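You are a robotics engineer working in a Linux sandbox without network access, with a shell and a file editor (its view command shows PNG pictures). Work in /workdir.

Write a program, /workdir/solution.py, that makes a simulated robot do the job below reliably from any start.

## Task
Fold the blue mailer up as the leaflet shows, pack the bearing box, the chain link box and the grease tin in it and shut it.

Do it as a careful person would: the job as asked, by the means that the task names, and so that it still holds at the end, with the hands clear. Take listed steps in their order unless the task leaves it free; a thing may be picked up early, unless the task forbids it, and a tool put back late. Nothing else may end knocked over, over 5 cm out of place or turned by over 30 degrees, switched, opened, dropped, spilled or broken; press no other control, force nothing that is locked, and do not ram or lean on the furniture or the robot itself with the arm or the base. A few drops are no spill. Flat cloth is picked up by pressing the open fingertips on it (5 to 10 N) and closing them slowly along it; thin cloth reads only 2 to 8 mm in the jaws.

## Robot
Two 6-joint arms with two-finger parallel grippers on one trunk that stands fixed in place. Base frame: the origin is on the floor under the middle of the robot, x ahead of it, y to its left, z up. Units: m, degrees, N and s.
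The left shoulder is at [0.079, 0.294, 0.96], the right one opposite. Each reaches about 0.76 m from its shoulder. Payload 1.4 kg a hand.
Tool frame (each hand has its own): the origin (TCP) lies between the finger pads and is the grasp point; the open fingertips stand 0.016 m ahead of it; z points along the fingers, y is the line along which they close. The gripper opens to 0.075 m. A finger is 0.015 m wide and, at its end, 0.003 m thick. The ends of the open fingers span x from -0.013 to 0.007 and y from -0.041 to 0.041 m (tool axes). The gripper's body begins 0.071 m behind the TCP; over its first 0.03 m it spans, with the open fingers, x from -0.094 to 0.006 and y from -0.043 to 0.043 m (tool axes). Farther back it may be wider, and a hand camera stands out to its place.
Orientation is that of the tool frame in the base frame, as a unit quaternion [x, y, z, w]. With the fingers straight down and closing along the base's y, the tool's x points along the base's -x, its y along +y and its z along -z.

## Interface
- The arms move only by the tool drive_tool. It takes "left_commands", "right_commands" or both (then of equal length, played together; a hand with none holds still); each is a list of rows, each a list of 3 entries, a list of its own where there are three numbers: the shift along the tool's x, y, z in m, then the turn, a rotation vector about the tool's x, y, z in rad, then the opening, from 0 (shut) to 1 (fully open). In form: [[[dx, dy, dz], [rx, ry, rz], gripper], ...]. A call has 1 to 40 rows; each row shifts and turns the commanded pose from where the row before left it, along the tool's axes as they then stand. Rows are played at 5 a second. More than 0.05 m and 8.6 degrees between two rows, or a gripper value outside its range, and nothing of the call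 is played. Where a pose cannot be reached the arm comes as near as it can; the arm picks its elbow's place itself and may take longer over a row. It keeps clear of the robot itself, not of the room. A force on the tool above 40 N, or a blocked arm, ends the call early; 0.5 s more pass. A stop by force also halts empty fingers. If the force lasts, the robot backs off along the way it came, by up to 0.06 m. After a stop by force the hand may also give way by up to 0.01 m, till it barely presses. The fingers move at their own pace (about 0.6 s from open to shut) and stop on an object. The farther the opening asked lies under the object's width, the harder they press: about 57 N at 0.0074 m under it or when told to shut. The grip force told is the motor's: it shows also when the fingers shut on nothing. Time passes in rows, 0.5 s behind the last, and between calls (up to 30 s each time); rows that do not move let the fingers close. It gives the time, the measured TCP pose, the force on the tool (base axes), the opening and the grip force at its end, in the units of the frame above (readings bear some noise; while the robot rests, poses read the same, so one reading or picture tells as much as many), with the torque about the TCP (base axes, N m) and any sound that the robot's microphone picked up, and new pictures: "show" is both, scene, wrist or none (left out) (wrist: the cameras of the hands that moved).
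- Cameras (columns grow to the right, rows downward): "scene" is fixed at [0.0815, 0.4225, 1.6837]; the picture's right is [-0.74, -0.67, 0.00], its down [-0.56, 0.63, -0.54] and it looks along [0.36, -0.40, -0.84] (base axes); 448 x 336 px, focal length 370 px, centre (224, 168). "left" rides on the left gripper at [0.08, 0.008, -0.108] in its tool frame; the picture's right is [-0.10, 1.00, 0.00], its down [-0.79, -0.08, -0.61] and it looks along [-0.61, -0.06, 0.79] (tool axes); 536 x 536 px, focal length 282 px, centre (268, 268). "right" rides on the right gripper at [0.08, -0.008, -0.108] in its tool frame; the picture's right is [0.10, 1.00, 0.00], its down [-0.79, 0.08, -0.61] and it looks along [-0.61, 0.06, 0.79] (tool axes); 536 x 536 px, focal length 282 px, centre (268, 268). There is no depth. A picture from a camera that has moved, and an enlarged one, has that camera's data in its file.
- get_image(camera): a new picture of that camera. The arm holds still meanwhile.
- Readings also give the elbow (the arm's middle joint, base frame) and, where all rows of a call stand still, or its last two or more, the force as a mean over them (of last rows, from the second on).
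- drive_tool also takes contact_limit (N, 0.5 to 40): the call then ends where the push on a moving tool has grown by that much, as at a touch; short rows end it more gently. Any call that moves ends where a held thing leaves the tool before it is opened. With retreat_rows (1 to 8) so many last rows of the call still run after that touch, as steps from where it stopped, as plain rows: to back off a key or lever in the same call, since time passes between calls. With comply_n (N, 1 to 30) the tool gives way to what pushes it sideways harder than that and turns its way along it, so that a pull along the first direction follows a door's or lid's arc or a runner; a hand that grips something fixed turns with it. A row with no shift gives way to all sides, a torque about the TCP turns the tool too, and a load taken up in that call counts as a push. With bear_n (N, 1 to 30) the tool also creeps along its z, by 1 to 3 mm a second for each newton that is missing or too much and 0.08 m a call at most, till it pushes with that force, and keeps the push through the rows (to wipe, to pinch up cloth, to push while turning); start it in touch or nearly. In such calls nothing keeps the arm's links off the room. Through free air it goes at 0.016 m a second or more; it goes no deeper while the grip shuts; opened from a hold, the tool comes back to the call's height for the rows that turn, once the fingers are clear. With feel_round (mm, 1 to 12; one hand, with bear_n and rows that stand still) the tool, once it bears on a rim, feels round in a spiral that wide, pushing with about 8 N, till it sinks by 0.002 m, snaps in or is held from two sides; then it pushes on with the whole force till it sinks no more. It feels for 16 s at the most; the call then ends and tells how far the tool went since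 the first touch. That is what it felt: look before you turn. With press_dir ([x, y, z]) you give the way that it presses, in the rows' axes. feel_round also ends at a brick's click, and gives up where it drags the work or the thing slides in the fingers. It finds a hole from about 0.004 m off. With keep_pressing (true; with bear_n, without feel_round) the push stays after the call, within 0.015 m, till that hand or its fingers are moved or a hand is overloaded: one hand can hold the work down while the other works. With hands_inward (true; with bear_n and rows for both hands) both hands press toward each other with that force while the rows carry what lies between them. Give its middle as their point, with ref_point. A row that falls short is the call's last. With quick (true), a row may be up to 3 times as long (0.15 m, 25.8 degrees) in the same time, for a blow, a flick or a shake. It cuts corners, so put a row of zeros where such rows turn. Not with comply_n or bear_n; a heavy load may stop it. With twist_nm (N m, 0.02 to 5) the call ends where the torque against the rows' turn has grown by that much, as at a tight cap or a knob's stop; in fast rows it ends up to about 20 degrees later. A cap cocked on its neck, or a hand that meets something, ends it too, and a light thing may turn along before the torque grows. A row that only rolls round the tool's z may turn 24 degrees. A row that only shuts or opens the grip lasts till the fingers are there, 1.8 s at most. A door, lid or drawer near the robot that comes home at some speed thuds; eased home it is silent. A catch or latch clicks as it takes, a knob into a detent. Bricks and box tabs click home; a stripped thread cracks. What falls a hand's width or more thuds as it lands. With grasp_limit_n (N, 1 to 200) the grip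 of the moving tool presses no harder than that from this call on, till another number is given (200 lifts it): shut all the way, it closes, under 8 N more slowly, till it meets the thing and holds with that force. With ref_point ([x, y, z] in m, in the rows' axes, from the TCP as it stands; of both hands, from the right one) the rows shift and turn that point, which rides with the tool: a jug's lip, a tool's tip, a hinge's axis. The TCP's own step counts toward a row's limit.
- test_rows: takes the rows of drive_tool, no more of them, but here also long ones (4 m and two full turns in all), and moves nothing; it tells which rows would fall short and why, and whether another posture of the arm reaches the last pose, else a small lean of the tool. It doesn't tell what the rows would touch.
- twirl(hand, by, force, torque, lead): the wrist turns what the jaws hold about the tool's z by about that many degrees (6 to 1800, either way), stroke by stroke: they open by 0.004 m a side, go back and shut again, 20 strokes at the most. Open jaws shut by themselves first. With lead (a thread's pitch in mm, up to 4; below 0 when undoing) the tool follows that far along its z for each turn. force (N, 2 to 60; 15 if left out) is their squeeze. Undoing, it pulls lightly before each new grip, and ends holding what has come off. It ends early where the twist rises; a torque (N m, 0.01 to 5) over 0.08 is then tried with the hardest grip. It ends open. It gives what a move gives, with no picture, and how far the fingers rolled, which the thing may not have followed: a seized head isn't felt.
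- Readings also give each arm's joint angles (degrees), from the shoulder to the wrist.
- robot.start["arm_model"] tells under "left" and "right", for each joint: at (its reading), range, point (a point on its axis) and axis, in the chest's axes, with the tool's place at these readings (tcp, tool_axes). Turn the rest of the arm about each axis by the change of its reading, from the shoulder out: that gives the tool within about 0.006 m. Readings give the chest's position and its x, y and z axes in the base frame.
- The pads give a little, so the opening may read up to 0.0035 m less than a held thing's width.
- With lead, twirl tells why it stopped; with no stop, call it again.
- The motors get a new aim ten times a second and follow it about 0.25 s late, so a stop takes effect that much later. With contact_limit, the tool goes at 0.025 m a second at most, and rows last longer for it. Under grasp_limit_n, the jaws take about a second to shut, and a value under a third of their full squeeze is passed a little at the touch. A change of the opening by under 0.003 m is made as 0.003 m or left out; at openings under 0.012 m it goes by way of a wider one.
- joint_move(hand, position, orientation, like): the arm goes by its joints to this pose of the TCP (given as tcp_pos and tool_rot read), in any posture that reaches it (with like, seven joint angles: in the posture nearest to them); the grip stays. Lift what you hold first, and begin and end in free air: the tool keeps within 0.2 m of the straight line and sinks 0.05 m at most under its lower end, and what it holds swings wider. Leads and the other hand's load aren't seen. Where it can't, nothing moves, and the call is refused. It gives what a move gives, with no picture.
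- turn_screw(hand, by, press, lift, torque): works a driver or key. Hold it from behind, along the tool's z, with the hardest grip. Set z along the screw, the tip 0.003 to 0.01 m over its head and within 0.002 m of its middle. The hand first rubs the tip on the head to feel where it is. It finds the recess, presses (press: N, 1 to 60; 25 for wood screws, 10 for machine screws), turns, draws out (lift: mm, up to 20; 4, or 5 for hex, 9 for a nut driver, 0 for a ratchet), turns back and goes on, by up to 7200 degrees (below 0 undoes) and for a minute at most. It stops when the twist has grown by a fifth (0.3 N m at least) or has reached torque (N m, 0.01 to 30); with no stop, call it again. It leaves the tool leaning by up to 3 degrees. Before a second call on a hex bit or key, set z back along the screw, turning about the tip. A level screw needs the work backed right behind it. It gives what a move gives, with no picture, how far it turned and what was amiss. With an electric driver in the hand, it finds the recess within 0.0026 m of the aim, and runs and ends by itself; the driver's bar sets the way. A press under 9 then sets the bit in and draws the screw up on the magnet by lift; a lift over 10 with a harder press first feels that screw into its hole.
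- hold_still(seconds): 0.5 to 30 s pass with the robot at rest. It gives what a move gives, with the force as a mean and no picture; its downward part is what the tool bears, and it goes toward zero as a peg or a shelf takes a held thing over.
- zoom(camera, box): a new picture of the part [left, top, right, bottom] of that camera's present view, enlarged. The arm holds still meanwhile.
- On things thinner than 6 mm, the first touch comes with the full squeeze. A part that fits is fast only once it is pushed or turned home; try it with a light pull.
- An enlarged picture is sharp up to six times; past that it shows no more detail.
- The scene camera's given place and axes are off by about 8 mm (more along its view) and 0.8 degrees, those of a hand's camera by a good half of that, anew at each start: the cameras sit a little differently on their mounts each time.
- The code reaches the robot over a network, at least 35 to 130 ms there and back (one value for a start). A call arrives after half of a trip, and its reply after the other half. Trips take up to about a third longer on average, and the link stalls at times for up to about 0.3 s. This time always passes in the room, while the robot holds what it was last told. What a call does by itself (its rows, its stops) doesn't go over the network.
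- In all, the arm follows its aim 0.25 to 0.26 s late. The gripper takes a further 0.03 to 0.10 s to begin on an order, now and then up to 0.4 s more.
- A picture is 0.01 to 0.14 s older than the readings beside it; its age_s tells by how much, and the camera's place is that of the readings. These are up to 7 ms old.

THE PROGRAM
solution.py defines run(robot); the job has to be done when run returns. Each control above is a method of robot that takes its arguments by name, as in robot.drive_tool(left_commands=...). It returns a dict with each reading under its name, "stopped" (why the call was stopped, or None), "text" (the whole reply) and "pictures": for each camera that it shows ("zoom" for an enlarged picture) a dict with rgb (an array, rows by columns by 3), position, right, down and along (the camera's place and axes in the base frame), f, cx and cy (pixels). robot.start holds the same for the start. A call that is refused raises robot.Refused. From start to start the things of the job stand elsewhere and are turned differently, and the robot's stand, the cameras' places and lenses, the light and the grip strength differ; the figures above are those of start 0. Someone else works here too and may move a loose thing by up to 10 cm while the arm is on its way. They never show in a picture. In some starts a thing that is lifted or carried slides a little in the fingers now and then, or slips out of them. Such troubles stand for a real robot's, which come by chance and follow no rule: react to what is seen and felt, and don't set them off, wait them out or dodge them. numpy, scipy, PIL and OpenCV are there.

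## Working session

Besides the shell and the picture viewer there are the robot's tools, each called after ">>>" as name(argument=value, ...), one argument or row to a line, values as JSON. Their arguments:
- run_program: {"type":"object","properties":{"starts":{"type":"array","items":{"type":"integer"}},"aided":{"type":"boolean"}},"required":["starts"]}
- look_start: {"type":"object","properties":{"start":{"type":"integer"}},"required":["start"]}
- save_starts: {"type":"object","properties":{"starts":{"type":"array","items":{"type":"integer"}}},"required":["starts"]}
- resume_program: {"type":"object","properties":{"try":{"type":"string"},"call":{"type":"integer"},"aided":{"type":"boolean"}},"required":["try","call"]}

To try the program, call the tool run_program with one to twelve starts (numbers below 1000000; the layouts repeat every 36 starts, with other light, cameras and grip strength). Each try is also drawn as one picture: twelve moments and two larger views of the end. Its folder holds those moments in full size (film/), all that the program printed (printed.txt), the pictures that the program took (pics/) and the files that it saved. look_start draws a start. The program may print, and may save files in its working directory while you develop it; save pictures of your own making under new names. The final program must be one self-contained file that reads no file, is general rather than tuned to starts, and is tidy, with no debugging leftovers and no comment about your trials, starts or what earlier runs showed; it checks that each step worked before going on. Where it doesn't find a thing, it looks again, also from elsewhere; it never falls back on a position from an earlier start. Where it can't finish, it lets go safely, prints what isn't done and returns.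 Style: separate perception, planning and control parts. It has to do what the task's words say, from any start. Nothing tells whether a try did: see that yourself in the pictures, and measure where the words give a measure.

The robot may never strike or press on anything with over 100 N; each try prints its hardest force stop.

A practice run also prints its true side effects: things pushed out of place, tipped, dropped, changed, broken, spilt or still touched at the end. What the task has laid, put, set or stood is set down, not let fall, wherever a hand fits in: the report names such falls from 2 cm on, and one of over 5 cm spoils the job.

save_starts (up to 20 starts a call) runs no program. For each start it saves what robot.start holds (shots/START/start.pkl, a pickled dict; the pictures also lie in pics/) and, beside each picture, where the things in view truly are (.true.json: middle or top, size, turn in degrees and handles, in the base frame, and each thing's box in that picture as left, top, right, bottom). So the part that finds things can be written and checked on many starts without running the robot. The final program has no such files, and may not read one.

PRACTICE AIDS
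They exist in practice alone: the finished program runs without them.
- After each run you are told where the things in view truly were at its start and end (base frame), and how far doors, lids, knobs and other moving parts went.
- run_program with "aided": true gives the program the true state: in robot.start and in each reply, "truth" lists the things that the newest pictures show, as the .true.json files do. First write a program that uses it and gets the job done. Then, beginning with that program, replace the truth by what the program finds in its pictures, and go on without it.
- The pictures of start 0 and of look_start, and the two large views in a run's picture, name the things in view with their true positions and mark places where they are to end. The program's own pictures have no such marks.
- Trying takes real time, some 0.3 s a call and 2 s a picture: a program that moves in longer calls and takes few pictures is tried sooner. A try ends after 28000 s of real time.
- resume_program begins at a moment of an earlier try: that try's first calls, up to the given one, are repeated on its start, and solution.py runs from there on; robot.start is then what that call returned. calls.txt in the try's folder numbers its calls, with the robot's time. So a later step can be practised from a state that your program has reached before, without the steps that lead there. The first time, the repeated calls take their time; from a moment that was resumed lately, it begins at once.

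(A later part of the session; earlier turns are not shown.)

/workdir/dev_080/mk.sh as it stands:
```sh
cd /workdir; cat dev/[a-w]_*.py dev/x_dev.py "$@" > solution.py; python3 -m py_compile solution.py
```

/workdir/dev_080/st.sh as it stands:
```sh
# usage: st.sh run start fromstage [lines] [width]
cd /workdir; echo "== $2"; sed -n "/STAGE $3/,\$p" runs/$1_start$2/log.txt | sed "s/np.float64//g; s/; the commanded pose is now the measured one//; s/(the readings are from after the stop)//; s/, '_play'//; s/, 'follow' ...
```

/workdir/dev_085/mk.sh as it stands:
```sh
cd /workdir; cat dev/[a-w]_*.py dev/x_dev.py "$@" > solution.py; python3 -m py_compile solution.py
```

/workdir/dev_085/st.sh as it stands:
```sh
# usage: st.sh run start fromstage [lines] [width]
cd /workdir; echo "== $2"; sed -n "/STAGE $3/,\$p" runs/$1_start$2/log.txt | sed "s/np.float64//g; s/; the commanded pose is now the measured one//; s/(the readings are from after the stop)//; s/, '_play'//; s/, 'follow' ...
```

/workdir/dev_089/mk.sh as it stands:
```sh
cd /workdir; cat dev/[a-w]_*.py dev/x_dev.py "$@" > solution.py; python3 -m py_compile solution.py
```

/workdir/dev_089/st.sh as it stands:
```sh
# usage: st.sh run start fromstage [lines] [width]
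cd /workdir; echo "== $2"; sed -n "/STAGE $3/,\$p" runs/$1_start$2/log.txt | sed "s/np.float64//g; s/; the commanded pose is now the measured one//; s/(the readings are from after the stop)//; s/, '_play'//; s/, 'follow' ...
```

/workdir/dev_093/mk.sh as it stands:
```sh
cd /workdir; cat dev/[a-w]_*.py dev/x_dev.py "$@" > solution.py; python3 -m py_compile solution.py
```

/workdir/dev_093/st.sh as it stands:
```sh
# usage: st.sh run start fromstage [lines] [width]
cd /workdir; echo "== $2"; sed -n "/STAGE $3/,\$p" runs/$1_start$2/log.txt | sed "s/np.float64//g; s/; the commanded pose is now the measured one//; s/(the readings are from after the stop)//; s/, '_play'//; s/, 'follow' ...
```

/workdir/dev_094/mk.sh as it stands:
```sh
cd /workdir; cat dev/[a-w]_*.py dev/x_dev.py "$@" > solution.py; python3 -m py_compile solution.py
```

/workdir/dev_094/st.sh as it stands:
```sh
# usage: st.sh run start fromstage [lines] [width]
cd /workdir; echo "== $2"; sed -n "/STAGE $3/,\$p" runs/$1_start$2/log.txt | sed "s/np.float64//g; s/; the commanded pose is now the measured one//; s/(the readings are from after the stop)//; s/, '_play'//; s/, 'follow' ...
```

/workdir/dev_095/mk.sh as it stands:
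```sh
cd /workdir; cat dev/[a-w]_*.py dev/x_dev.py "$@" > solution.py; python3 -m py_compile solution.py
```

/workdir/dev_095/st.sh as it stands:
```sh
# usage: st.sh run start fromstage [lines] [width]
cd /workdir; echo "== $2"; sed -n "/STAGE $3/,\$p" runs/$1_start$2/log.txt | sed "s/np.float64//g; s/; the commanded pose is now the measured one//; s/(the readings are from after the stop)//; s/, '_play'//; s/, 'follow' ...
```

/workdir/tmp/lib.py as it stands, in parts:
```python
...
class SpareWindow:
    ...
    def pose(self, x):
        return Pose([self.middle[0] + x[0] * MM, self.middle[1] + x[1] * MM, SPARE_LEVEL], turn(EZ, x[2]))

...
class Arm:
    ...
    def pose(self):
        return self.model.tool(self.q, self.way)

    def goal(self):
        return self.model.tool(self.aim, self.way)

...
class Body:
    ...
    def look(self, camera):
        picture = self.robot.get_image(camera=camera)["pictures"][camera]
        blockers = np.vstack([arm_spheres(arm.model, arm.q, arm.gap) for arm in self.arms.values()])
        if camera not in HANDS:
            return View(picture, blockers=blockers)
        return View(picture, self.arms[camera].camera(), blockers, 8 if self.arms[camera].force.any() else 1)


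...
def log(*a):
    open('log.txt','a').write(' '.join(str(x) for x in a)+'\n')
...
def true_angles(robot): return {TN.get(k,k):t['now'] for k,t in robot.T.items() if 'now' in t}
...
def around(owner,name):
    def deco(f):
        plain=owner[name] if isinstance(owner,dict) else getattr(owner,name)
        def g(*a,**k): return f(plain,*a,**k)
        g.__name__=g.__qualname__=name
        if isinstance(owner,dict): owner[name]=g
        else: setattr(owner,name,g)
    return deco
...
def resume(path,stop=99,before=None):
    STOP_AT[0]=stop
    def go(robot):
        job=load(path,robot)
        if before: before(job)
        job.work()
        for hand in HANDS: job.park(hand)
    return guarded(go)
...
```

```bash
cd /workdir; sh dev/st.sh 095 56 s08 140 170
```

```text
== 56
STAGE s08 raise the right side wall #275 t725
plan R NONE lift_stroke 
plan R lift outer_right inner_right 0.0 0.061 20 104 (9, 6)..[70 0] 10 -1 m11 
plan L press left [0  0.025 0  ] (15, 0, 0) m19 
  see#279 [0.399 0.236] -5 s0.90/208 innerL=6(1) 
  see#283 [0.398 0.235] -5 s0.98/125 innerL=6(1) 
  see#290 [0.399 0.238] -5 s0.91/340 innerL=6(1) ebR=91 outerR=0 innerR=-0 
  see#290 [0.399 0.238] -5 s0.92/343 innerL=6(1) ebR=91 outerR=0 innerR=-0 
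  see#292 [0.397 0.237] -4 s0.91/527 innerL=6(1) ebR=91 outerR=-0 innerR=0 
  see#292 [0.397 0.237] -4 s0.91/527 innerL=6(1) ebR=91 outerR=-0 innerR=0 
  see#292 [0.397 0.237] -4 s0.91/527 innerL=6(1) ebR=91 outerR=-0 innerR=0 
plan R NONE lift_stroke 
plan R lift outer_right inner_right 0.0 0.061 20 104 (9, 6)..[70 0] 10 -1 m11 
  see#295 [0.397 0.237] -4 s0.98/127 innerL=6(1) 
  see#302 [0.399 0.238] -5 s0.92/343 innerL=6(1) ebR=91 outerR=1 innerR=-1 
  see#302 [0.399 0.238] -5 s0.92/344 innerL=6(1) ebR=91 outerR=0 innerR=-1 
  see#304 [0.399 0.238] -5 s0.85/543 innerL=6(1) ebR=91 outerR=0 innerR=0 
  see#304 [0.399 0.237] -5 s0.85/545 innerL=6(1) ebR=91 outerR=-0 innerR=0 
  see#304 [0.399 0.238] -5 s0.85/546 innerL=6(1) ebR=91 outerR=-0 innerR=0 
plan R NONE lift_stroke 
plan R lift outer_right inner_right 0.0 0.061 20 104 (9, 6)..[70 0] 10 -1 m12 
  see#307 [0.396 0.238] -5 s0.98/119 innerL=6(1) 
  see#315 [0.399 0.238] -5 s0.94/352 innerL=6(1) ebR=91 outerR=0 innerR=-1 
  see#315 [0.399 0.238] -5 s0.94/352 innerL=6(1) ebR=91 outerR=0 innerR=-0 
  see#317 [0.399 0.239] -5 s0.75/580 innerL=6(1) ebR=90 outerR=2 innerR=25(-0) [outerR, innerR]
  see#317 [0.399 0.239] -5 s0.95/559 innerL=6(1) ebR=91 outerR=-0 innerR=-0 
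  see#317 [0.399 0.239] -5 s0.95/559 innerL=6(1) ebR=91 outerR=-0 innerR=-0 
plan R NONE lift_stroke 
plan R lift outer_right inner_right 0.0 0.061 20 104 (9, 6)..[70 0] 10 -1 m12 
  see#320 [0.397 0.236] -5 s0.98/128 innerL=6(1) 
  see#327 [0.399 0.238] -5 s0.93/355 innerL=6(1) ebR=91 outerR=0 innerR=-1 
  see#327 [0.399 0.238] -5 s0.93/358 innerL=6(1) ebR=91 outerR=0 innerR=-1 
  see#329 [0.399 0.238] -5 s0.75/561 innerL=6(1) ebR=91 outerR=15(0) innerR=0 [outerR, innerR]
  see#329 [0.398 0.238] -5 s0.95/575 innerL=6(1) ebR=91 outerR=-0 innerR=-0 
  see#329 [0.398 0.238] -5 s0.95/574 innerL=6(1) ebR=91 outerR=-0 innerR=-0 
plan R NONE lift_stroke 
plan R lift outer_right inner_right 0.0 0.061 20 104 (9, 6)..[70 0] 10 -1 m12 
  see#332 [0.397 0.236] -4 s0.98/128 innerL=6(1) 
  see#341 [0.399 0.237] -5 s0.93/344 innerL=6(1) ebR=90 outerR=1 innerR=-1 
  see#341 [0.399 0.237] -5 s0.94/344 innerL=6(1) ebR=91 outerR=0 innerR=-1 
  see#343 [0.399 0.238] -5 s0.95/510 innerL=6(1) ebR=90 outerR=0 innerR=-0 
  see#343 [0.398 0.238] -5 s0.95/512 innerL=6(1) ebR=91 outerR=-0 innerR=-0 
  see#343 [0.398 0.238] -5 s0.95/512 innerL=6(1) ebR=91 outerR=-0 innerR=-0 
plan R NONE lift_stroke 
plan R lift outer_right inner_right 0.0 0.061 20 104 (9, 6)..[70 0] 10 -1 m12 
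  see#346 [0.397 0.237] -4 s0.98/128 innerL=6(1) 
  see#354 [0.399 0.238] -5 s0.93/359 innerL=6(1) ebR=90 outerR=1 innerR=-1 
  see#354 [0.399 0.238] -5 s0.93/359 innerL=6(1) ebR=91 outerR=0 innerR=-1 
  see#356 [0.399 0.238] -4 s0.70/559 innerL=6(1) ebR=91 outerR=28(0) innerR=2 [outerR, innerR]
  see#356 [0.398 0.238] -5 s0.95/546 innerL=6(1) ebR=91 outerR=-0 innerR=-0 
  see#356 [0.398 0.238] -5 s0.95/546 innerL=6(1) ebR=91 outerR=-0 innerR=-0 
plan R NONE lift_stroke 
plan R lift outer_right inner_right 0.0 0.061 20 104 (9, 6)..[70 0] 10 -1 m12 
  see#359 [0.397 0.237] -4 s0.98/127 innerL=6(1) 
  see#366 [0.399 0.238] -5 s0.92/358 innerL=6(1) ebR=90 outerR=1 innerR=-1 
  see#366 [0.399 0.238] -5 s0.92/358 innerL=6(1) ebR=91 outerR=0 innerR=-1 
  see#368 [0.398 0.238] -5 s0.92/532 innerL=6(1) ebR=91 outerR=0 innerR=-0 
  see#368 [0.398 0.238] -5 s0.92/532 innerL=6(1) ebR=91 outerR=-0 innerR=-0 
  see#368 [0.398 0.238] -5 s0.92/532 innerL=6(1) ebR=91 outerR=-0 innerR=-0 
plan R NONE lift_stroke 
plan R lift outer_right inner_right 0.0 0.061 20 104 (9, 6)..[70 0] 10 -1 m12 
  see#371 [0.397 0.237] -4 s0.98/128 innerL=6(1) 
  see#379 [0.399 0.238] -5 s0.92/357 innerL=6(1) ebR=90 outerR=1 innerR=-1 
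  see#379 [0.399 0.238] -5 s0.92/357 innerL=6(1) ebR=91 outerR=0 innerR=-0 
  see#381 [0.398 0.238] -4 s0.92/515 innerL=5(1) ebR=90 outerR=0 innerR=-0 
  see#381 [0.398 0.237] -4 s0.91/516 innerL=5(1) ebR=90 outerR=0 innerR=-0 
  see#381 [0.398 0.237] -4 s0.91/516 innerL=5(1) ebR=90 outerR=0 innerR=-0 
FAIL the outer_right wall would not rise [run, work, attempt, raise_side, until]
free_hands #381
  see#389 [0.397 0.236] -4 s0.94/270 innerL=5(1) ebR=90 outerR=2 innerR=-2 [ebR, outerR, innerR]
  see#389 [0.397 0.236] -4 s0.94/270 innerL=5(1) ebR=90 outerR=3(0) innerR=-3(-0) [ebR, outerR, innerR]
  see#391 [0.398 0.236] -4 s0.87/499 innerL=5(1) ebR=91 outerR=0 innerR=-1 
  see#391 [0.398 0.236] -4 s0.87/501 innerL=5(1) ebR=91 outerR=0 innerR=-1 
plan R NONE lift_stroke 
plan R lift outer_right inner_right 0.0 0.061 20 104 (9, 6)..[70 0] 10 -1 m11 
plan L press left [0  0.025 0  ] (15, 0, 0) m19 
  see#394 [0.398 0.235] -4 s0.92/212 innerL=6(1) 
  see#398 [0.397 0.236] -4 s0.98/126 innerL=6(1) 
  see#405 [0.399 0.237] -5 s0.92/356 innerL=6(1) ebR=90 outerR=0 innerR=-0 
  see#405 [0.399 0.237] -5 s0.92/356 innerL=6(1) ebR=90 outerR=0 innerR=-0 
  see#407 [0.399 0.238] -5 s0.83/564 innerL=6(1) ebR=91 outerR=0 innerR=1 
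  see#407 [0.398 0.238] -5 s0.84/564 innerL=6(1) ebR=91 outerR=-0 innerR=0 
  see#407 [0.399 0.238] -5 s0.85/564 innerL=6(1) ebR=91 outerR=-0 innerR=0 
plan R NONE lift_stroke 
plan R lift outer_right inner_right 0.0 0.061 20 104 (9, 6)..[70 0] 10 -1 m12 
  see#410 [0.396 0.237] -4 s0.98/123 innerL=6(1) 
  see#417 [0.399 0.237] -5 s0.93/358 innerL=6(1) ebR=90 outerR=1 innerR=-1 
  see#417 [0.399 0.237] -5 s0.93/358 innerL=6(1) ebR=90 outerR=0 innerR=-1 
  see#419 [0.398 0.237] -4 s0.91/515 innerL=6(1) ebR=90 outerR=0 innerR=-0 
  see#419 [0.398 0.237] -4 s0.91/515 innerL=6(1) ebR=90 outerR=0 innerR=-0 
  see#419 [0.398 0.237] -4 s0.91/515 innerL=6(1) ebR=90 outerR=0 innerR=-0 
plan R NONE lift_stroke 
plan R lift outer_right inner_right 0.0 0.061 20 104 (9, 6)..[70 0] 10 -1 m11 
  see#422 [0.397 0.237] -4 s0.98/125 innerL=6(1) 
  see#429 [0.399 0.238] -5 s0.93/355 innerL=6(1) ebR=90 outerR=0 innerR=-0 
  see#429 [0.399 0.238] -5 s0.93/356 innerL=6(1) ebR=91 outerR=-0 innerR=-0 
  see#431 [0.398 0.237] -4 s0.81/520 innerL=6(1) ebR=91 outerR=-0 innerR=14(0) [innerR]
  see#431 [0.398 0.237] -4 s0.91/535 innerL=6(1) ebR=90 outerR=0 innerR=-0 
  see#431 [0.398 0.237] -4 s0.91/535 innerL=6(1) ebR=90 outerR=0 innerR=-0 
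plan R NONE lift_stroke 
plan R lift outer_right inner_right 0.0 0.061 20 104 (9, 6)..[70 0] 10 -1 m11 
  see#434 [0.398 0.237] -5 s0.98/128 innerL=6(1) 
  see#441 [0.399 0.238] -5 s0.93/357 innerL=6(1) ebR=90 outerR=1 innerR=-1 
  see#441 [0.399 0.238] -5 s0.93/358 innerL=7(1) ebR=91 outerR=0 innerR=-1 
  see#443 [0.398 0.237] -4 s0.93/543 innerL=6(1) ebR=90 outerR=1 innerR=-1 
  see#443 [0.398 0.237] -4 s0.93/544 innerL=6(1) ebR=91 outerR=0 innerR=-1 
  see#443 [0.398 0.237] -4 s0.93/544 innerL=6(1) ebR=91 outerR=0 innerR=-1 
plan R NONE lift_stroke 
plan R lift outer_right inner_right 0.0 0.061 20 104 (9, 6)..[70 0] 10 -1 m11 
  see#446 [0.397 0.237] -4 s0.98/125 innerL=6(1) 
      #449 innerR=12 outerR=34 topR=13
      #450 innerR=6 outerR=85 topR=7
      #451 innerR=1 topR=1
  see#453 [0.399 0.238] -4 s0.93/360 innerL=6(1) ebR=90 outerR=39(85) innerR=2 
  see#453 [0.399 0.238] -4 s0.93/360 innerL=6(1) ebR=90 outerR=39(85) innerR=2 
STAGE s09 roll in the right side wall #453 t1337
plan L draw back 1 31 -1 m16 
plan R press right [ 0  -0.04 0 ] (40, -25, 0) m5 
plan R press right [ 0  -0.025 0  ] (40, -25, 0) m14 
      #455 outerR=40
  see#457 [0.399 0.236] -5 s0.91/248 innerL=7(1) 
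  see#463 [0.398 0.235] -4 s0.93/140 innerL=6(1) 
      #466 back=79
  see#470 [0.399 0.235] -4 s0.78/276 back=79 ebL=88 innerL=6(1) 
  see#470 [0.399 0.235] -4 s0.77/275 back=79 ebL=88 innerL=6(1) 
plan L draw back 1 31 -1 m16 
  see#473 [0.399 0.236] -4 s0.90/142 innerL=6(1) 
      #476 back=87 ebL=90
      #477 ebL=88
  see#480 [0.398 0.236] -4 s0.77/251 back=85 ebL=88 innerL=6(1) 
  see#480 [0.398 0.236] -4 s0.77/252 back=85 ebL=88 innerL=6(1) 
plan R roll -1 -0.01 38 -1 m11 
plan L clasp front 0.072 -30 1 m7 
  see#484 [0.396 0.236] -4 s0.92/186 innerL=6(1) 
      #487 front=88 M=[0.405, 0.247, 0.742] -2 t0
  see#489 [0.403 0.242] -2 s0.75/335 innerL=6(1) 
      #492 innerR=13 outerR=90 topR=19
     > roll_s sweep [90, 15, 88, 88] err [-1  3  3] F [-3 -6  1] | T 90 19 13 88 85
      #493 topR=66
     > roll_s sweep [90, 45, 88, 88] err [ 8 -3  2] F [ 2 -1  1] | T 90 66 11 88 85
```

```bash
cd /workdir; grep -n "^def \|^class \|^[A-Z_]* = " dev/e_strokes.py; sed -n '/^def side_lift_stroke/,/^def roll_stroke/p' dev/e_strokes.py
```

```text
5:TIP = np.array([0, 0, 0.016])
6:SHOULDERS = {"left": np.array([0.06, 0.3, 0.96]), "right": np.array([0.06, -0.3, 0.96])}
7:PARKED = {"left": np.radians([-35, 0, 95, 80, 90, 0]), "right": np.radians([0, 5, 90, 83, 90, 0])}
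8:UPRIGHT = 87.5          # of the front and the back wall: past 91 degrees they are in the inner walls' way
11:def bench_place(x, y, yaw):
16:WALL_PLACES = {"back": bench_place(0.375, 0.25, 14), "front": bench_place(0.435, 0.248, -5)}
17:EAR_PLACES = dict.fromkeys([("back", 1), ("front", 1), ("front", -1)], bench_place(0.368, 0.248, 4)) | {
19:SIDE_PLACE = bench_place(0.374, 0.236, -3)
22:def on_bench(place, room, margin=0.066):
27:def places_around(place):
32:def at(R, point, tool_point=TIP):
37:def leaning(hand, point, lean, swing=0.0, roll=0.0):
42:def any_attitude(hand, point, chance):
48:def leading_corner(R, way=-EZ):
53:def survey_postures(model, hand, blank, count, chance):
80:def viewing_posture(model, view, hand, mailer, names, space, chance):
102:def bracing(push, lift):
106:def drag_steps(pose, spot, force, start, goal):
112:def floor_spots(side):
116:def drag_spots(side, mailer):
125:def press_stroke(hand, spot, attitude, mailer, force, gap=0.0, push=None, goal=None):
140:def press_designs(hand, spots, gap=0.0, **more):
150:def press_holds(hand, spots):
155:class Swing:
171:def pusher(way, lean, tilt, flip):
182:def rest_angle(overbend):
186:def spring_moment(name, angle, rest):
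192:def lift_stroke(root, last, along, length, bow, top, pushes, lean, flip, mailer):
224:def ear_lifts(wall):
229:def curled(side, outer, roll):
234:def side_lifts(side, push):
241:def ears_of(side):
245:def side_panels(side):
249:def raise_side_stroke(side, tilt, lean, flip, mailer):
276:def side_raises(side):
280:def roll_stroke(side, along, lean, flip, mailer):
334:def side_rolls(side):
339:def draw_stroke(wall, side, lean, flip, mailer):
364:def ear_draws(wall, side):
368:def splayed(wall, angle):
373:def sprung_back(wall, top):
377:def carry_stroke(wall, slant, flip, path, mailer):
414:def carry_plans(wall, overbend):
427:def tip_over_stroke(along, force, tilt, flip, mailer):
446:def tip_over_plans(force):
451:def push_stroke(name, along, radius, top, lever, early, first, last, mailer):
483:ATTITUDES = [turn(EZ, bearing) @ turn(EY, -lean) @ turn(EZ, roll) @ DOWN
488:def steered_designs(design, model, mailer, space_at):
504:def seat_stroke(side, along, lean, tilt, flip, mailer):
516:def slide_steps(pose, start, goal):
521:def clasp_stroke(name, along, lean, flip, mailer, force, push=None, goal=None):
540:def side_clasps(side, push=None, **more):
545:def front_clasps(side, push=None, **more):
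550:def corner_clasps(side, push):
556:def seat_designs(side):
```

```bash
cd /workdir; sed -n '155,279p' dev/e_strokes.py; cat dev/f_ctl.py
```

```text
class Swing:
    """Polar coordinates about a crease, at some distance along it."""

    def __init__(self, mailer, name, along=0.0):
        hinge, self.axis = mailer.crease(name)
        self.up = mailer.panels[PANELS[name].parent].R[:, 2]
        self.out = np.cross(self.up, self.axis)
        self.centre = hinge + along * self.axis

    def radial(self, angle):
        return np.cos(np.radians(angle)) * self.out + np.sin(np.radians(angle)) * self.up

    def point(self, angle, radius, ahead=0.0):
        return self.centre + radius * self.radial(angle) + ahead * self.radial(angle + 90)


def pusher(way, lean, tilt, flip):
    """Orientation of shut fingers that push along a level way with their flat side, and
    their foremost corner. They point ahead by tilt, and sideways, off the robot, by lean."""
    side = np.cross(EZ, way)
    side *= np.sign(side @ [1, 0.3, 0])
    z = unit(side * np.sin(np.radians(lean)) - EZ * np.cos(np.radians(lean)) + way * np.tan(np.radians(tilt)))
    x = np.cross(way, z)
    R = tool_axes(z, x * np.sign(x @ side) * flip)
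    return R, np.array([leading_corner(R)[0], 0.003 * np.sign(R[:, 1] @ way), TIP[2]])


def rest_angle(overbend):
    return 0.57 * (overbend - 10)


def spring_moment(name, angle, rest):
    """What it takes, in N m, to hold a flap at this angle that would rest at that one."""
    length = np.ptp(PANELS[name].outline @ PANELS[name].axis)
    return length * np.clip((angle - rest) / (10 + 0.75 * max(rest, 0)), 0, 1)


def lift_stroke(root, last, along, length, bow, top, pushes, lean, flip, mailer):
    """Takes a flap up off the bench by friction, the fingers pushing on its edge as they rise; once
    it is steep they get behind it, and go on till its slope is top.

    root, last: its first and last crease; bow: by how much it bends beyond the first; pushes: the push at some slopes."""
    hinge = Swing(mailer, root, along)

    def step(slope, beyond, under, force=0.0, down=0.0, **more):
        R, corner = pusher(-hinge.out, lean, np.interp(slope, (20, 55), (-4, 10 + bow / 2)), flip)
        bowed = min(0.55 * slope, bow)
        bends = {last: bowed / 2, root: slope - bowed}
        point = Swing(mailer.bent(bends), last, along).point(bends[last], length + beyond)
        radial = unit(point - hinge.centre)
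        return Step(at(R, point - under * (radial if slope > 90 else EZ), corner),
                    force=-force * radial - down * EZ, bends=bends, **more)

    def pushing(slope):
        under = np.interp(slope, (50, 80), (0.0015, 0.011))
        return step(slope, -0.004, under, np.interp(slope, *zip(*pushes)), speed=0.008 + min(slope, 90) / 1800)

    rest = rest_angle(top - bow)
    back = [step(slope, -0.004, 0.008) for slope in np.linspace(top, rest + bow / 2, 5)[1:]] + [step(rest + bow / 2 - 10, 0.014, 0)]
    return Stroke(
        handled=tuple(carried_by(root)),
        approach=[step(0, 0.005, -0.04, gap=0.0), step(0, 0.005, -0.006)],
        touch=[step(0, 0.005, 0.002, speed=0.015)] + [step(0, 0.005, 0.0025, down=4)] * 3
        + [step(0, -0.004, 0.0025, 9, down=3, speed=0.01)] * 2 + [step(0, -0.004, 0.0025, 7.5, down=1.5)] * 2,
        work=[step(0, -0.004, 0.0015, 7, speed=0.002)]
        + [pushing(slope) for slope in (*range(3, 43, 3), *range(48, top + 1, 7))],
        leave=back + [Step(back[-1].pose.shifted(0.025 * EZ), bends={last: 0, root: rest})])


def ear_lifts(wall):
    ear, along = sided("ear_" + wall, 1), -0.005 if wall == "back" else 0.005
    return [partial(lift_stroke, ear, ear, along, 0.0525, 0, 111, ((40, 6), (75, 0)), 0, flip) for flip in (-1, 1)]


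def curled(side, outer, roll):
    """The bends of a side wall whose inner half is rolled over by this angle."""
    return {sided("outer", side): outer, sided("inner", side): roll / 2}


def side_lifts(side, push):
    """The push soon fades: a hard one would buckle the side at the wall's top instead of its foot."""
    pushes = (9, 6), (27, push), (50, push), (70, 0)
    return [[partial(lift_stroke, *curled(side, 0, 0), 0.0, 0.0608, 20, 104, pushes, lean, flip) for flip in (-1, 1)]
            for lean in (0, 10, 18, 26)]


def ears_of(side):
    return sided("ear_front", side), sided("ear_back", side)


def side_panels(side):
    return tuple(sided(name, side) for name in ("outer", "top", "inner")) + ears_of(side)


def raise_side_stroke(side, tilt, lean, flip, mailer):
    """Shut fingers get under the edge of a side that stands off the bench, and raise it as one flap."""
    outer, inner = curled(side, 0, 0)
    wall, now, rolled = Swing(mailer, outer), mailer.angles[outer], 2 * mailer.angles[inner]
    R, corner = pusher(-wall.out, lean, tilt, flip)

    def edge(bends):
        return Swing(mailer.bent(bends), inner).point(bends[inner], 0.0608, -CARD / 2)

    def step(angle, roll, behind=0.0, force=0.0, down=0.0, **more):
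        bends, slope = curled(side, angle, roll), angle + roll
        depth = np.interp(slope, (55, 90), (min(0.011, height - 0.001), 0.02))
        point = edge(bends) - depth * wall.radial(max(slope, 100 - tilt)) + behind * wall.out
        return Step(at(R, point, corner), force=-force * wall.out - down * EZ, bends=bends, **more)

    height, roll = edge(curled(side, now, rolled))[2] - BENCH, max(rolled, 16)
    down, start, clear = 2 * (height < 0.012), step(now, rolled, 0.013), step(42, rolled, 0.014)
    return Stroke(
        handled=side_panels(side),
        approach=[Step(start.pose.shifted(0.04 * EZ), gap=0.0), Step(start.pose.shifted(0.006 * EZ))],
        touch=[step(now, rolled, 0.013, down=down, speed=0.015)] * 3 + [step(now, rolled, 0, 2.5, speed=0.015)] * 2,
        work=[step(angle, min(roll, rolled + angle - now), force=np.interp(angle, (0, 20, 45), (2.5, 1.5, 1)), speed=0.015 + angle / 2000)
              for angle in np.linspace(now, 84, 16)],
        leave=[step(84 - 42 * k, roll + k * (rolled - roll)) for k in np.linspace(0.2, 1, 5)]
        + [clear, Step(clear.pose.shifted(0.04 * EZ))])


def side_raises(side):
    return [[partial(raise_side_stroke, side, 28, lean, flip) for flip in (-1, 1)] for lean in (0, 10, 18, 26)]


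# =============================================================================
# Control
# =============================================================================

ROW_TIME = 0.2


class Arm:
    """One arm's state, and the rows that make its soft joints follow a path.

    hold: the stroke by which it holds the mailer; astray: the robot's command may differ from the one kept here."""

    def __init__(self, start, hand):
        self.hand, self.model = hand, ArmModel(start, hand)
        self.chain = self.model.chain
        self.q = joint_reading(start, hand)
        self.aim, self.command = self.q.copy(), self.q.copy()
        self.way, self.force = np.zeros(6), np.zeros(3)
        self.gap = min(FULL_GAP, start[hand + "_finger_gap"])
        self.trim = np.zeros((2, 6))
        self.hold, self.astray = None, False

    def pose(self):
        return self.model.tool(self.q, self.way)

    def goal(self):
        return self.model.tool(self.aim, self.way)

    def sunk(self):
        """How far the hand is below its goal."""
        return self.goal().p[2] - self.pose().p[2]

    def camera(self):
        return self.model.camera(self.q + self.model.give(self.q, self.force), self.way)

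    def spheres(self):
        """The room that the arm takes, both where it is and where it is told to be."""
        return np.vstack([arm_spheres(self.model, q, self.gap) for q in (self.aim, self.command)])

    def lag(self):
        """How far each joint trails its command, for the way it last went."""
        load = np.abs(self.chain.weight_torque(self.aim))
        friction = np.radians([0.33, 0.4, 0.7, 0.5, 0.6, 0.6] + load * [0, 0.09, 0.02, 0.7, 0.7, 0])
        forward = (1 + self.way) / 2
        return self.way * friction + forward * self.trim[1] + (1 - forward) * self.trim[0]

    def learn_lag(self):
        """Takes most of what the resting arm is short of its aim into the lag."""
        self.trim += (0.5 + 0.25 * np.array([-self.way, self.way])) * np.clip(self.aim - self.q, -0.012, 0.012)

    def row_counts(self, steps, speed):
        counts, pose = [], self.goal()
        for step in steps:
            distance, angle = pose.gap(step.pose)
            pace, pose = (step.speed or speed) * ROW_TIME, step.pose
            counts.append(int(max(1, np.ceil(max(distance / pace, angle / min(7.0, pace * 400)) - 0.02))))
        return counts

    def track(self, steps, speed, counts=None):
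        """Joint aims, gaps and forces, one for each row, along straight lines through the steps."""
        out, q, pose, gap, force = [], self.aim, self.goal(), self.gap, self.force
        for step, count in zip(steps, self.row_counts(steps, speed) if counts is None else counts):
            new_gap = gap if step.gap is None else step.gap
            for k in np.arange(1, count + 1) / count:
                q, miss = self.model.solve(pose.toward(step.pose, k), q, self.way, margin=np.radians(1.5))
                if miss > 0.002:
                    raise JobFailed(f"the {self.hand} arm cannot reach {np.round(step.pose.p, 3)}")
                out.append((q, gap + k * (new_gap - gap), force + k * (step.force - force)))
            pose, gap, force = step.pose, new_gap, step.force
        return out

    def joint_track(self, postures, gap=None):
        out, q = [], self.aim
        for posture in postures:
            travel = self.chain.forward(q)[0].gap(self.chain.forward(posture)[0])[0]
            count = int(max(1, np.ceil(max(np.degrees(np.abs(posture - q)).max() / 7, travel / 0.035))))
            out += [(q + (posture - q) * k / count, self.gap if gap is None else gap, np.zeros(3))
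                    for k in range(1, count + 1)]
            q = posture
        return out

    def advance(self, aim, gap, force):
        """The command that brings the joints to this aim against their friction."""
        change = aim - self.aim
        self.way = np.where(np.abs(change) > np.radians(0.04), np.sign(change),
                            np.clip(self.way + change / np.radians(0.04), -1, 1))
        self.aim, self.gap, self.force = aim, gap, force
        self.trim *= np.exp(-np.abs(change).max())
        return self.clamp(aim + self.lag() + self.chain.lead(aim, force))

    def clamp(self, q):
        return np.clip(q, self.chain.limits[:, 0] + 0.004, self.chain.limits[:, 1] - 0.004)

    def rows_needed(self, start, command):
        distance, angle = self.chain.forward(start)[0].gap(self.chain.forward(command)[0])
        return int(max(1, np.ceil(max(distance / 0.046, angle / 8.2))))

    def rows(self, start, command, gap, count):
        first, last = self.chain.forward(start)[0], self.chain.forward(command)[0]
        poses = [first.toward(last, k / count) for k in range(count + 1)]
        changes = [before.inverse() @ pose for before, pose in zip(poses, poses[1:])]
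        return [[change.p.tolist(), log_rot(change.R).tolist(), float(np.clip(gap / FULL_GAP, 0, 1))]
                for change in changes]

    def start_afresh(self, command):
        self.aim, self.command = self.q.copy(), command.copy()
        self.way, self.force, self.hold = np.zeros(6), np.zeros(3), None


class Body:
    """Both arms and the cameras, behind the robot's calls."""

    def __init__(self, robot):
        self.robot, self.reply = robot, robot.start
        self.arms = {hand: Arm(robot.start, hand) for hand in HANDS}
        self.clicks = 0

    def _call(self, control, **arguments):
        try:
            self.reply = getattr(self.robot, control)(**arguments)
        except self.robot.Refused as refusal:
            raise JobFailed(str(refusal)) from refusal
        self.clicks += str(self.reply.get("heard")).count("click")
        for hand, arm in self.arms.items():
            if hand + "_joint angles" in self.reply:
                arm.q = joint_reading(self.reply, hand)
        return self.reply

    def _play(self, frames, **options):
        """Plays frames, each a joint command and a gap for every moving hand, in as few calls as may be."""
        stops = 0
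        while frames:
            rows, ends = {hand: [] for hand in frames[0]}, []
            for frame in frames:
                count = max(self.arms[hand].rows_needed(self.arms[hand].command, frame[hand][0]) for hand in frame)
                if ends and ends[-1] + count > 40:
                    break
                for hand, (command, gap) in frame.items():
                    rows[hand] += self.arms[hand].rows(self.arms[hand].command, command, gap, count)
                    self.arms[hand].command = command
                ends.append(len(rows[hand]))
            reply = self._call("drive_tool", **{hand + "_commands": r for hand, r in rows.items()}, **options)
            if reply["stopped"]:
                stops += 1
                row, holds = self._after_stop(reply["stopped"], stops)
                frames = [holds | frame for frame in frames[min(len(frames) - 1, np.searchsorted(ends, row)):]]
            elif "out of reach" in reply["text"]:
                raise JobFailed(re.search(r".*out of reach.*", reply["text"])[0])
            else:
                frames = frames[len(ends):]

    def _after_stop(self, reason, count):
        """A stop leaves both arms slack. Work goes on if card has only left the fingers, or if the hand that holds
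        the mailer was jolted, once and not by the other arm; this gives the row, and the holding hand's command."""
        holds = {hand: (arm.command, arm.gap) for hand, arm in self.arms.items() if arm.hold}
        for arm in self.arms.values():
            arm.command, arm.astray = arm.q.copy(), True
        where = re.search(r"row (\d+) \((\w+) hand", reason)
        apart = sphere_distances(*(arm_spheres(arm.model, arm.q, arm.gap) for arm in self.arms.values())).min() > 0.015
        if where and (count < 4 and "left the tool" in reason or count < 2 and "force" in reason and where[2] in holds and apart):
            return int(where[1]), holds
        raise JobFailed(reason)

    def follow(self, tracks, rest=1, **options):
        """Plays the arms' tracks together; the shorter one holds still at its end."""
        count = max(len(track) for track in tracks.values()) + rest
        commands = {hand: [(self.arms[hand].advance(*point), point[1]) for point in track] for hand, track in tracks.items()}
        self._play([{hand: c[min(k, len(c) - 1)] for hand, c in commands.items()} for k in range(count)], **options)

    def move(self, hand, steps, speed=0.04, **options):
        """One hand goes through its steps; if the other holds the work down, it leans against the push."""
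        tracks, holder = {hand: self.arms[hand].track(steps, speed)}, self.arms[other(hand)]
        if holder.hold and (any(force[:2].any() for _, _, force in tracks[hand]) or holder.force[:2].any()):
            tracks[holder.hand] = [(holder.aim, holder.gap, bracing(force, holder.force[2]))
                                   for _, _, force in tracks[hand]]
        self.follow(tracks, **options)

    def move_both(self, steps, speed=0.04, **options):
        """Both hands go through their steps, keeping pace with each other."""
        counts = np.max([self.arms[hand].row_counts(steps[hand], speed) for hand in HANDS], 0)
        self.follow({hand: self.arms[hand].track(steps[hand], speed, counts) for hand in HANDS}, **options)

    def settle(self, hand, within=0.003):
        """Nudges the joints that have stuck well short of their aim or slid past it."""
        arm = self.arms[hand]
        for _ in range(2):
            arm.learn_lag()
            if arm.pose().gap(arm.goal())[0] < within:
                break
            error = arm.aim - arm.q
            arm.way = np.where(error * arm.way > 0, np.sign(error), 0.6 * np.sign(error) * (np.abs(error) > 0.003))
            self.follow({hand: [(arm.aim, arm.gap, arm.force)]}, rest=2)

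    def resync(self, hand):
        """Gives a free arm an absolute command, so that later rows start from a known pose."""
        arm, pose = self.arms[hand], pose_reading(self.reply, hand).shifted(0.004 * EZ)
        self._call("joint_move", hand=hand, position=pose.p.tolist(), orientation=self.reply[hand + "_tool_rot"],
                   like=self.reply[hand + "_joint angles"])
        arm.start_afresh(arm.chain.inverse(pose, arm.q)[0])
        arm.astray = False

    def withdraw(self, hand, way, release=True):
        """Shifts the fingers by this much from wherever they are told to be; first they release what they hold."""
        arm = self.arms[hand]
        if release:
            arm.gap = min(FULL_GAP, self.gap(hand) + 0.02 * (self.gap(hand) > 0.001))
        shift = pose_reading(self.reply, hand).R.T @ way / 12
        arm.hold, arm.astray = None, True
        self._call("drive_tool", **{hand + "_commands": [[(k * shift).tolist(), [0, 0, 0], arm.gap / FULL_GAP]
                                                         for k in [0] * 5 + [1] * 12 + [0] * 2]})

    def gap(self, hand):
        return self.reply[hand + "_finger_gap"]

    def look(self, camera):
        picture = self.robot.get_image(camera=camera)["pictures"][camera]
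        blockers = np.vstack([arm_spheres(arm.model, arm.q, arm.gap) for arm in self.arms.values()])
        if camera not in HANDS:
            return View(picture, blockers=blockers)
        return View(picture, self.arms[camera].camera(), blockers, 8 if self.arms[camera].force.any() else 1)
```

```bash
cd /workdir; cat > dev/z2.py <<'E'
@around(Worker,'play')
def _(plain,job,hand,stroke,*parts):
    kind=stroke.design.func.__name__ if stroke.design else ''
    if kind!='lift_stroke': return plain(job,hand,stroke,*parts)
    for name in parts or stroke.parts:
        steps=stroke.parts[name]
        cuts={'touch':[0,4,6,8],'work':[0,1,2,3,5,99]}.get(name,[0,99])
        for a,b in zip(cuts,cuts[1:]):
            s=copy(stroke); s.parts={name:steps[a:b]}; plain(job,hand,s,name)
            if name in ('touch','work') and b<6 or b==8: job.body.look(hand)
            T=true_angles(job.body.robot); arm=job.arms[hand]
            log('     >',job.body.robot.n,name,b,'err',np.round((arm.pose().p-arm.goal().p)*1e3,1),np.round(job.body.reply[hand+'_force']),'| T',T.get('outer_right'),T.get('inner_right'))
    COUNT.append(1)
    if len(COUNT)>=2: raise SystemExit
COUNT=[]
run=resume('095_start56/s08',9)
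E
sh dev/mk.sh dev/z2.py
```

```text
(no output)
```

>>> resume_program(
  try="095_start56",
  call=275,
  aided=true,
)

```text
start 56: the program ran to its end; ended at 822 s after 47 calls; force stops 0; side effects: spares mailer is still touched; picture: runs/096_start56/film.png
truly, at the start (base frame, m): blue mailer middle [0.495, 0.094, 0.741], turned -66.0 degrees; bearing box middle [0.513, -0.352, 0.752], turned -165.0 degrees; blue mailer inside top [0.499, 0.096, 0.743], turned -66.0 degrees; chain link box middle [0.499, -0.279, 0.752], turned -172.0 degrees; grease tin middle [0.485, -0.209, 0.753], turned -169.0 degrees; spares tray middle [0.499, -0.279, 0.745], turned -169.0 degrees; blue mailer left front ear middle [0.37, 0.164, 0.741], turned to -0.0 degrees (shut 90.0, open 0.0); blue mailer front wall middle [0.415, 0.059, 0.741], turned to 0.0 degrees (shut 90.0, open 0.0); blue mailer right front ear middle [0.462, -0.046, 0.741], turned to -0.0 degrees (shut 90.0, open 0.0); blue mailer left outer wall middle [0.445, 0.208, 0.741], turned to -0.0 degrees (shut 90.0, open 0.0); blue mailer left wall top middle [0.431, 0.24, 0.741], turned to 0.0 degrees (shut 90.0, open 0.0); blue mailer left inner wall middle [0.417, 0.272, 0.741], turned to 0.0 degrees (shut 90.0, open 0.0); blue mailer right outer wall middle [0.546, -0.02, 0.741], turned to -0.0 degrees (shut 90.0, open 0.0); blue mailer right inner wall middle [0.574, -0.084, 0.741], turned to 0.0 degrees (shut 90.0, open 0.0); blue mailer left back ear middle [0.528, 0.234, 0.741], turned to 0.0 degrees (shut 90.0, open 0.0); blue mailer right wall top middle [0.56, -0.052, 0.741], turned to 0.0 degrees (shut 90.0, open 0.0)
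truly, at the end (base frame, m): blue mailer middle [0.4, 0.244, 0.741], turned -94.0 degrees; bearing box middle [0.513, -0.352, 0.752], turned -165.0 degrees; blue mailer inside top [0.404, 0.244, 0.743], turned -94.0 degrees; chain link box middle [0.499, -0.279, 0.752], turned -172.0 degrees; grease tin middle [0.485, -0.209, 0.753], turned -169.0 degrees; blue mailer front wall middle [0.337, 0.248, 0.772], turned to 77.1 degrees (shut 90.0, open 0.0); blue mailer back wall middle [0.465, 0.24, 0.772], turned to 74.2 degrees (shut 90.0, open 0.0); blue mailer left front ear middle [0.367, 0.336, 0.776], turned to 90.7 degrees (shut 90.0, open 0.0); blue mailer left back ear middle [0.447, 0.332, 0.777], turned to 87.6 degrees (shut 90.0, open 0.0); blue mailer left outer wall middle [0.408, 0.362, 0.761], turned to 37.2 degrees (shut 90.0, open 0.0); blue mailer right inner wall middle [0.387, 0.05, 0.742], turned to -0.1 degrees (shut 90.0, open 0.0); blue mailer right front ear middle [0.355, 0.157, 0.776], turned to 90.9 degrees (shut 90.0, open 0.0); blue mailer right back ear middle [0.435, 0.152, 0.777], turned to 91.1 degrees (shut 90.0, open 0.0); blue mailer left wall top middle [0.41, 0.39, 0.782], turned to 10.2 degrees (shut 90.0, open 0.0); blue mailer right wall top middle [0.389, 0.085, 0.742], turned to -0.3 degrees (shut 90.0, open 0.0); blue mailer lid middle [0.489, 0.238, 0.855], turned to -0.2 degrees (shut 90.0, open 0.0)
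truly, parts that move: blue mailer left front ear turns from 90 (shut) to 0 (open) degrees: -0 at the start, -33.7 to 170.2 on the way, 90.7 at the end; blue mailer front wall turns from 90 (shut) to 0 (open) degrees: 0 at the start, 0 to 149.9 on the way, 77.1 at the end; blue mailer right front ear turns from 90 (shut) to 0 (open) degrees: -0 at the start, -30.7 to 169.9 on the way, 90.9 at the end; blue mailer left outer wall turns from 90 (shut) to 0 (open) degrees: -0 at the start, -0 to 80.1 on the way, 37.2 at the end; blue mailer left wall top turns from 90 (shut) to 0 (open) degrees: 0 at the start, -0.1 to 19.1 on the way, 10.2 at the end; blue mailer left inner wall turns from 90 (shut) to 0 (open) degrees: 0 at the start, 0 to 12 on the way, 1.4 at the end; blue mailer right outer wall turns from 90 (shut) to 0 (open) degrees: -0 at the start, -2.8 to 2.1 on the way, 0.2 at the end; blue mailer right inner wall turns from 90 (shut) to 0 (open) degrees: 0 at the start, -0.1 to 3.6 on the way, -0.1 at the end
```

```bash
cd /workdir; grep -v 'see#' runs/096_start56/log.txt | cut -c1-150; ls runs/096_start56/pics/*right.png | xargs -n1 basename | tr '\n' ' '
```

```text
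STAGE s08 raise the right side wall #275 t725
plan R NONE lift_stroke 
plan R lift outer_right inner_right 0.0 0.061 20 104 (9, 6)..[70 0] 10 -1 m11 
plan L press left [0  0.025 0  ] (15, 0, 0) m19 
      #276 M=[0.4, 0.244, 0.741] -4 t0
     > 284 approach 99 err [-0.8  1.6  0.2] [-0.  1.  1.] | T 0.0 0.1
     > 286 touch 4 err [-0.8 -0.5  0.2] [1. 1. 8.] | T 0.0 0.1
     > 287 touch 6 err [-2.   1.7  1.1] [ -5. -11.   4.] | T 0.0 0.1
     > 289 touch 8 err [-1.9  1.4  0.2] [ -4. -10.   2.] | T 0.0 0.1
     > 291 work 1 err [-1.4  1.9  0.8] [-0. -6. -1.] | T 0.0 0.1
     > 293 work 2 err [-1.9  1.3 -4.7] [ 0. -4. -1.] | T 0.0 0.1
     > 295 work 3 err [-2.   0.6 -6.2] [ 0. -4. -1.] | T 0.5 1.2
      #296 innerR=3 topR=3
     > 297 work 5 err [-1.8 -0.3 -7.5] [-1. -6. -2.] | T 2.1 3.2
     > 298 work 99 err [-0.9 -2.4 -3.4] [-5. -5. -0.] | T 0.1 3.2
      #299 innerR=0 topR=0
     > 299 leave 99 err [-1.9 -3.1 -6.7] [-1.  1. -2.] | T 0.1 0.2
plan R NONE lift_stroke 
plan R lift outer_right inner_right 0.0 0.061 20 104 (9, 6)..[70 0] 10 -1 m11 
     > 307 approach 99 err [-0.4 -0.3 -0.8] [0. 0. 1.] | T 0.0 0.2
     > 309 touch 4 err [-2.8 -1.9  0.4] [-2. -0.  9.] | T 0.0 0.2
     > 310 touch 6 err [-3.7  2.2  1.3] [ -5. -12.   6.] | T 0.0 0.2
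     > 312 touch 8 err [-3.1  0.8  0.3] [-2. -8.  3.] | T 0.0 0.2
     > 314 work 1 err [-2.4  1.4  1.3] [-0. -7. -1.] | T 0.0 0.2
     > 316 work 2 err [-3.5  0.6 -4.2] [ 0. -6. -2.] | T 0.0 0.6
     > 318 work 3 err [-3.5 -0.1 -5.7] [-0. -5. -1.] | T 0.4 1.9
      #319 innerR=4 topR=4
     > 320 work 5 err [-3.2  0.2 -6.7] [-2. -5. -1.] | T 2.1 3.6
     > 321 work 99 err [-2.4 -1.7 -3.8] [-5. -6. -2.] | T 0.2 3.6
      #322 innerR=-0 topR=-0
     > 322 leave 99 err [-2.2 -2.4 -5.1] [-0.  0. -2.] | T 0.2 -0.1
321_right.png 330_right.png 333_right.png 336_right.png 338_right.png 340_right.png 342_right.png 344_right.png 348_right.png 351_right.png 354_right.png 357_right.png 360_right.png 362_right.png 364_right.png 366_right.png 368_right.png 
```

```bash
cd /workdir; python3 - <<'E'
import cv2,numpy as np
ims=[]
for n in (330,333,336,340,342,344):
    im=cv2.imread(f'runs/096_start56/pics/{n}_right.png'); ims.append(cv2.resize(im[130:330,170:370],None,fx=2,fy=2,interpolation=cv2.INTER_CUBIC))
cv2.imwrite('tmp/o.png',np.vstack([np.hstack(ims[:3]),np.hstack(ims[3:])]))
E
```

```text
(no output)
```

View /workdir/tmp/o.png

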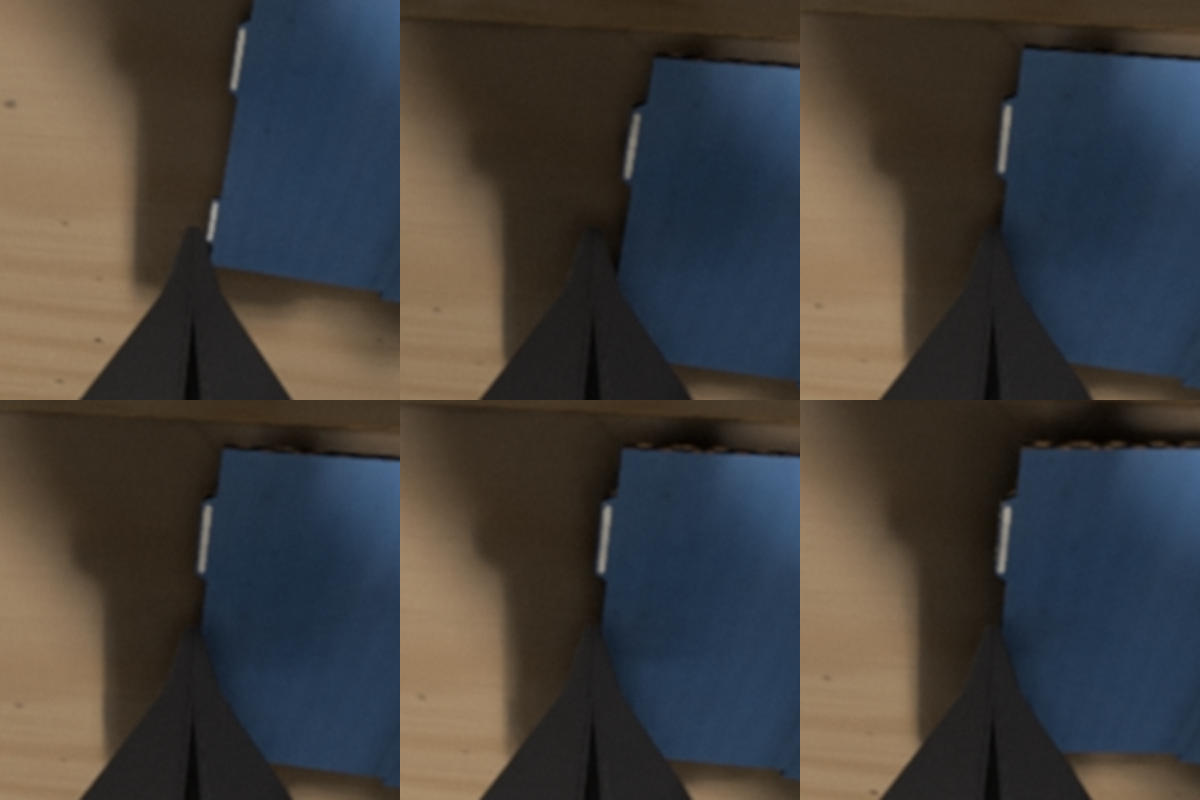

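```bash
cd /workdir; grep -l -E '> .*(inner[LR]=0 outer[LR]=0|touch)' runs/*/log.txt | tail -30 | tr '\n' ' '; echo; grep -h -E '> .*inner[LR]=0 outer[LR]=0' runs/*/log.txt | tail -20 | cut -c1-140; sed -n '/def lead/,/^$/p;/def give/,/^$/p' dev/c_arm.py; grep -n "STIFF" dev/c_arm.py | head -3; for r in 093 094 095; do for f in runs/${r}_start*/log.txt; do echo -n "$(basename $(dirname $f)):$(grep -c 'plan L lift outer' $f)/$(grep -c 'plan R lift outer' $f) "; done; done
```

```text
runs/086_start10/log.txt runs/087_start10/log.txt runs/088_start10/log.txt runs/096_start56/log.txt 
    def lead(self, q, force):
        """How far the command must lie beyond q for the tool to exert this force, as far as is safe."""
        if not force.any():
            return np.zeros(6)
        jac = self.jacobian(q)[1]
        lead = jac[:3].T @ force / self.STIFFNESS
        shift, tilt = np.linalg.norm((jac @ lead).reshape(2, 3), axis=1)
        return lead / max(1.0, np.abs(lead).max() / np.radians(9), shift / 0.085, tilt / np.radians(14.5))

    def give(self, q, force):
        """How far the joints give, unseen by the motors, when the tool exerts this force."""
        return -self.errors[18:24] * (self.chain.jacobian(q)[1][:3].T @ force)

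25:    STIFFNESS = np.array([80.0, 80.0, 80.0, 10.0, 10.0, 10.0])
69:        lead = jac[:3].T @ force / self.STIFFNESS
093_start27:2/2 093_start28:2/2 093_start29:2/2 093_start30:0/0 094_start30:3/2 094_start31:2/2 094_start32:2/2 094_start33:2/2 094_start34:2/3 094_start35:2/0 095_start38:2/2 095_start42:2/1 095_start49:2/2 095_start51:2/2 095_start56:2/13 095_start64:2/3 095_start67:2/2 095_start71:2/1 
```

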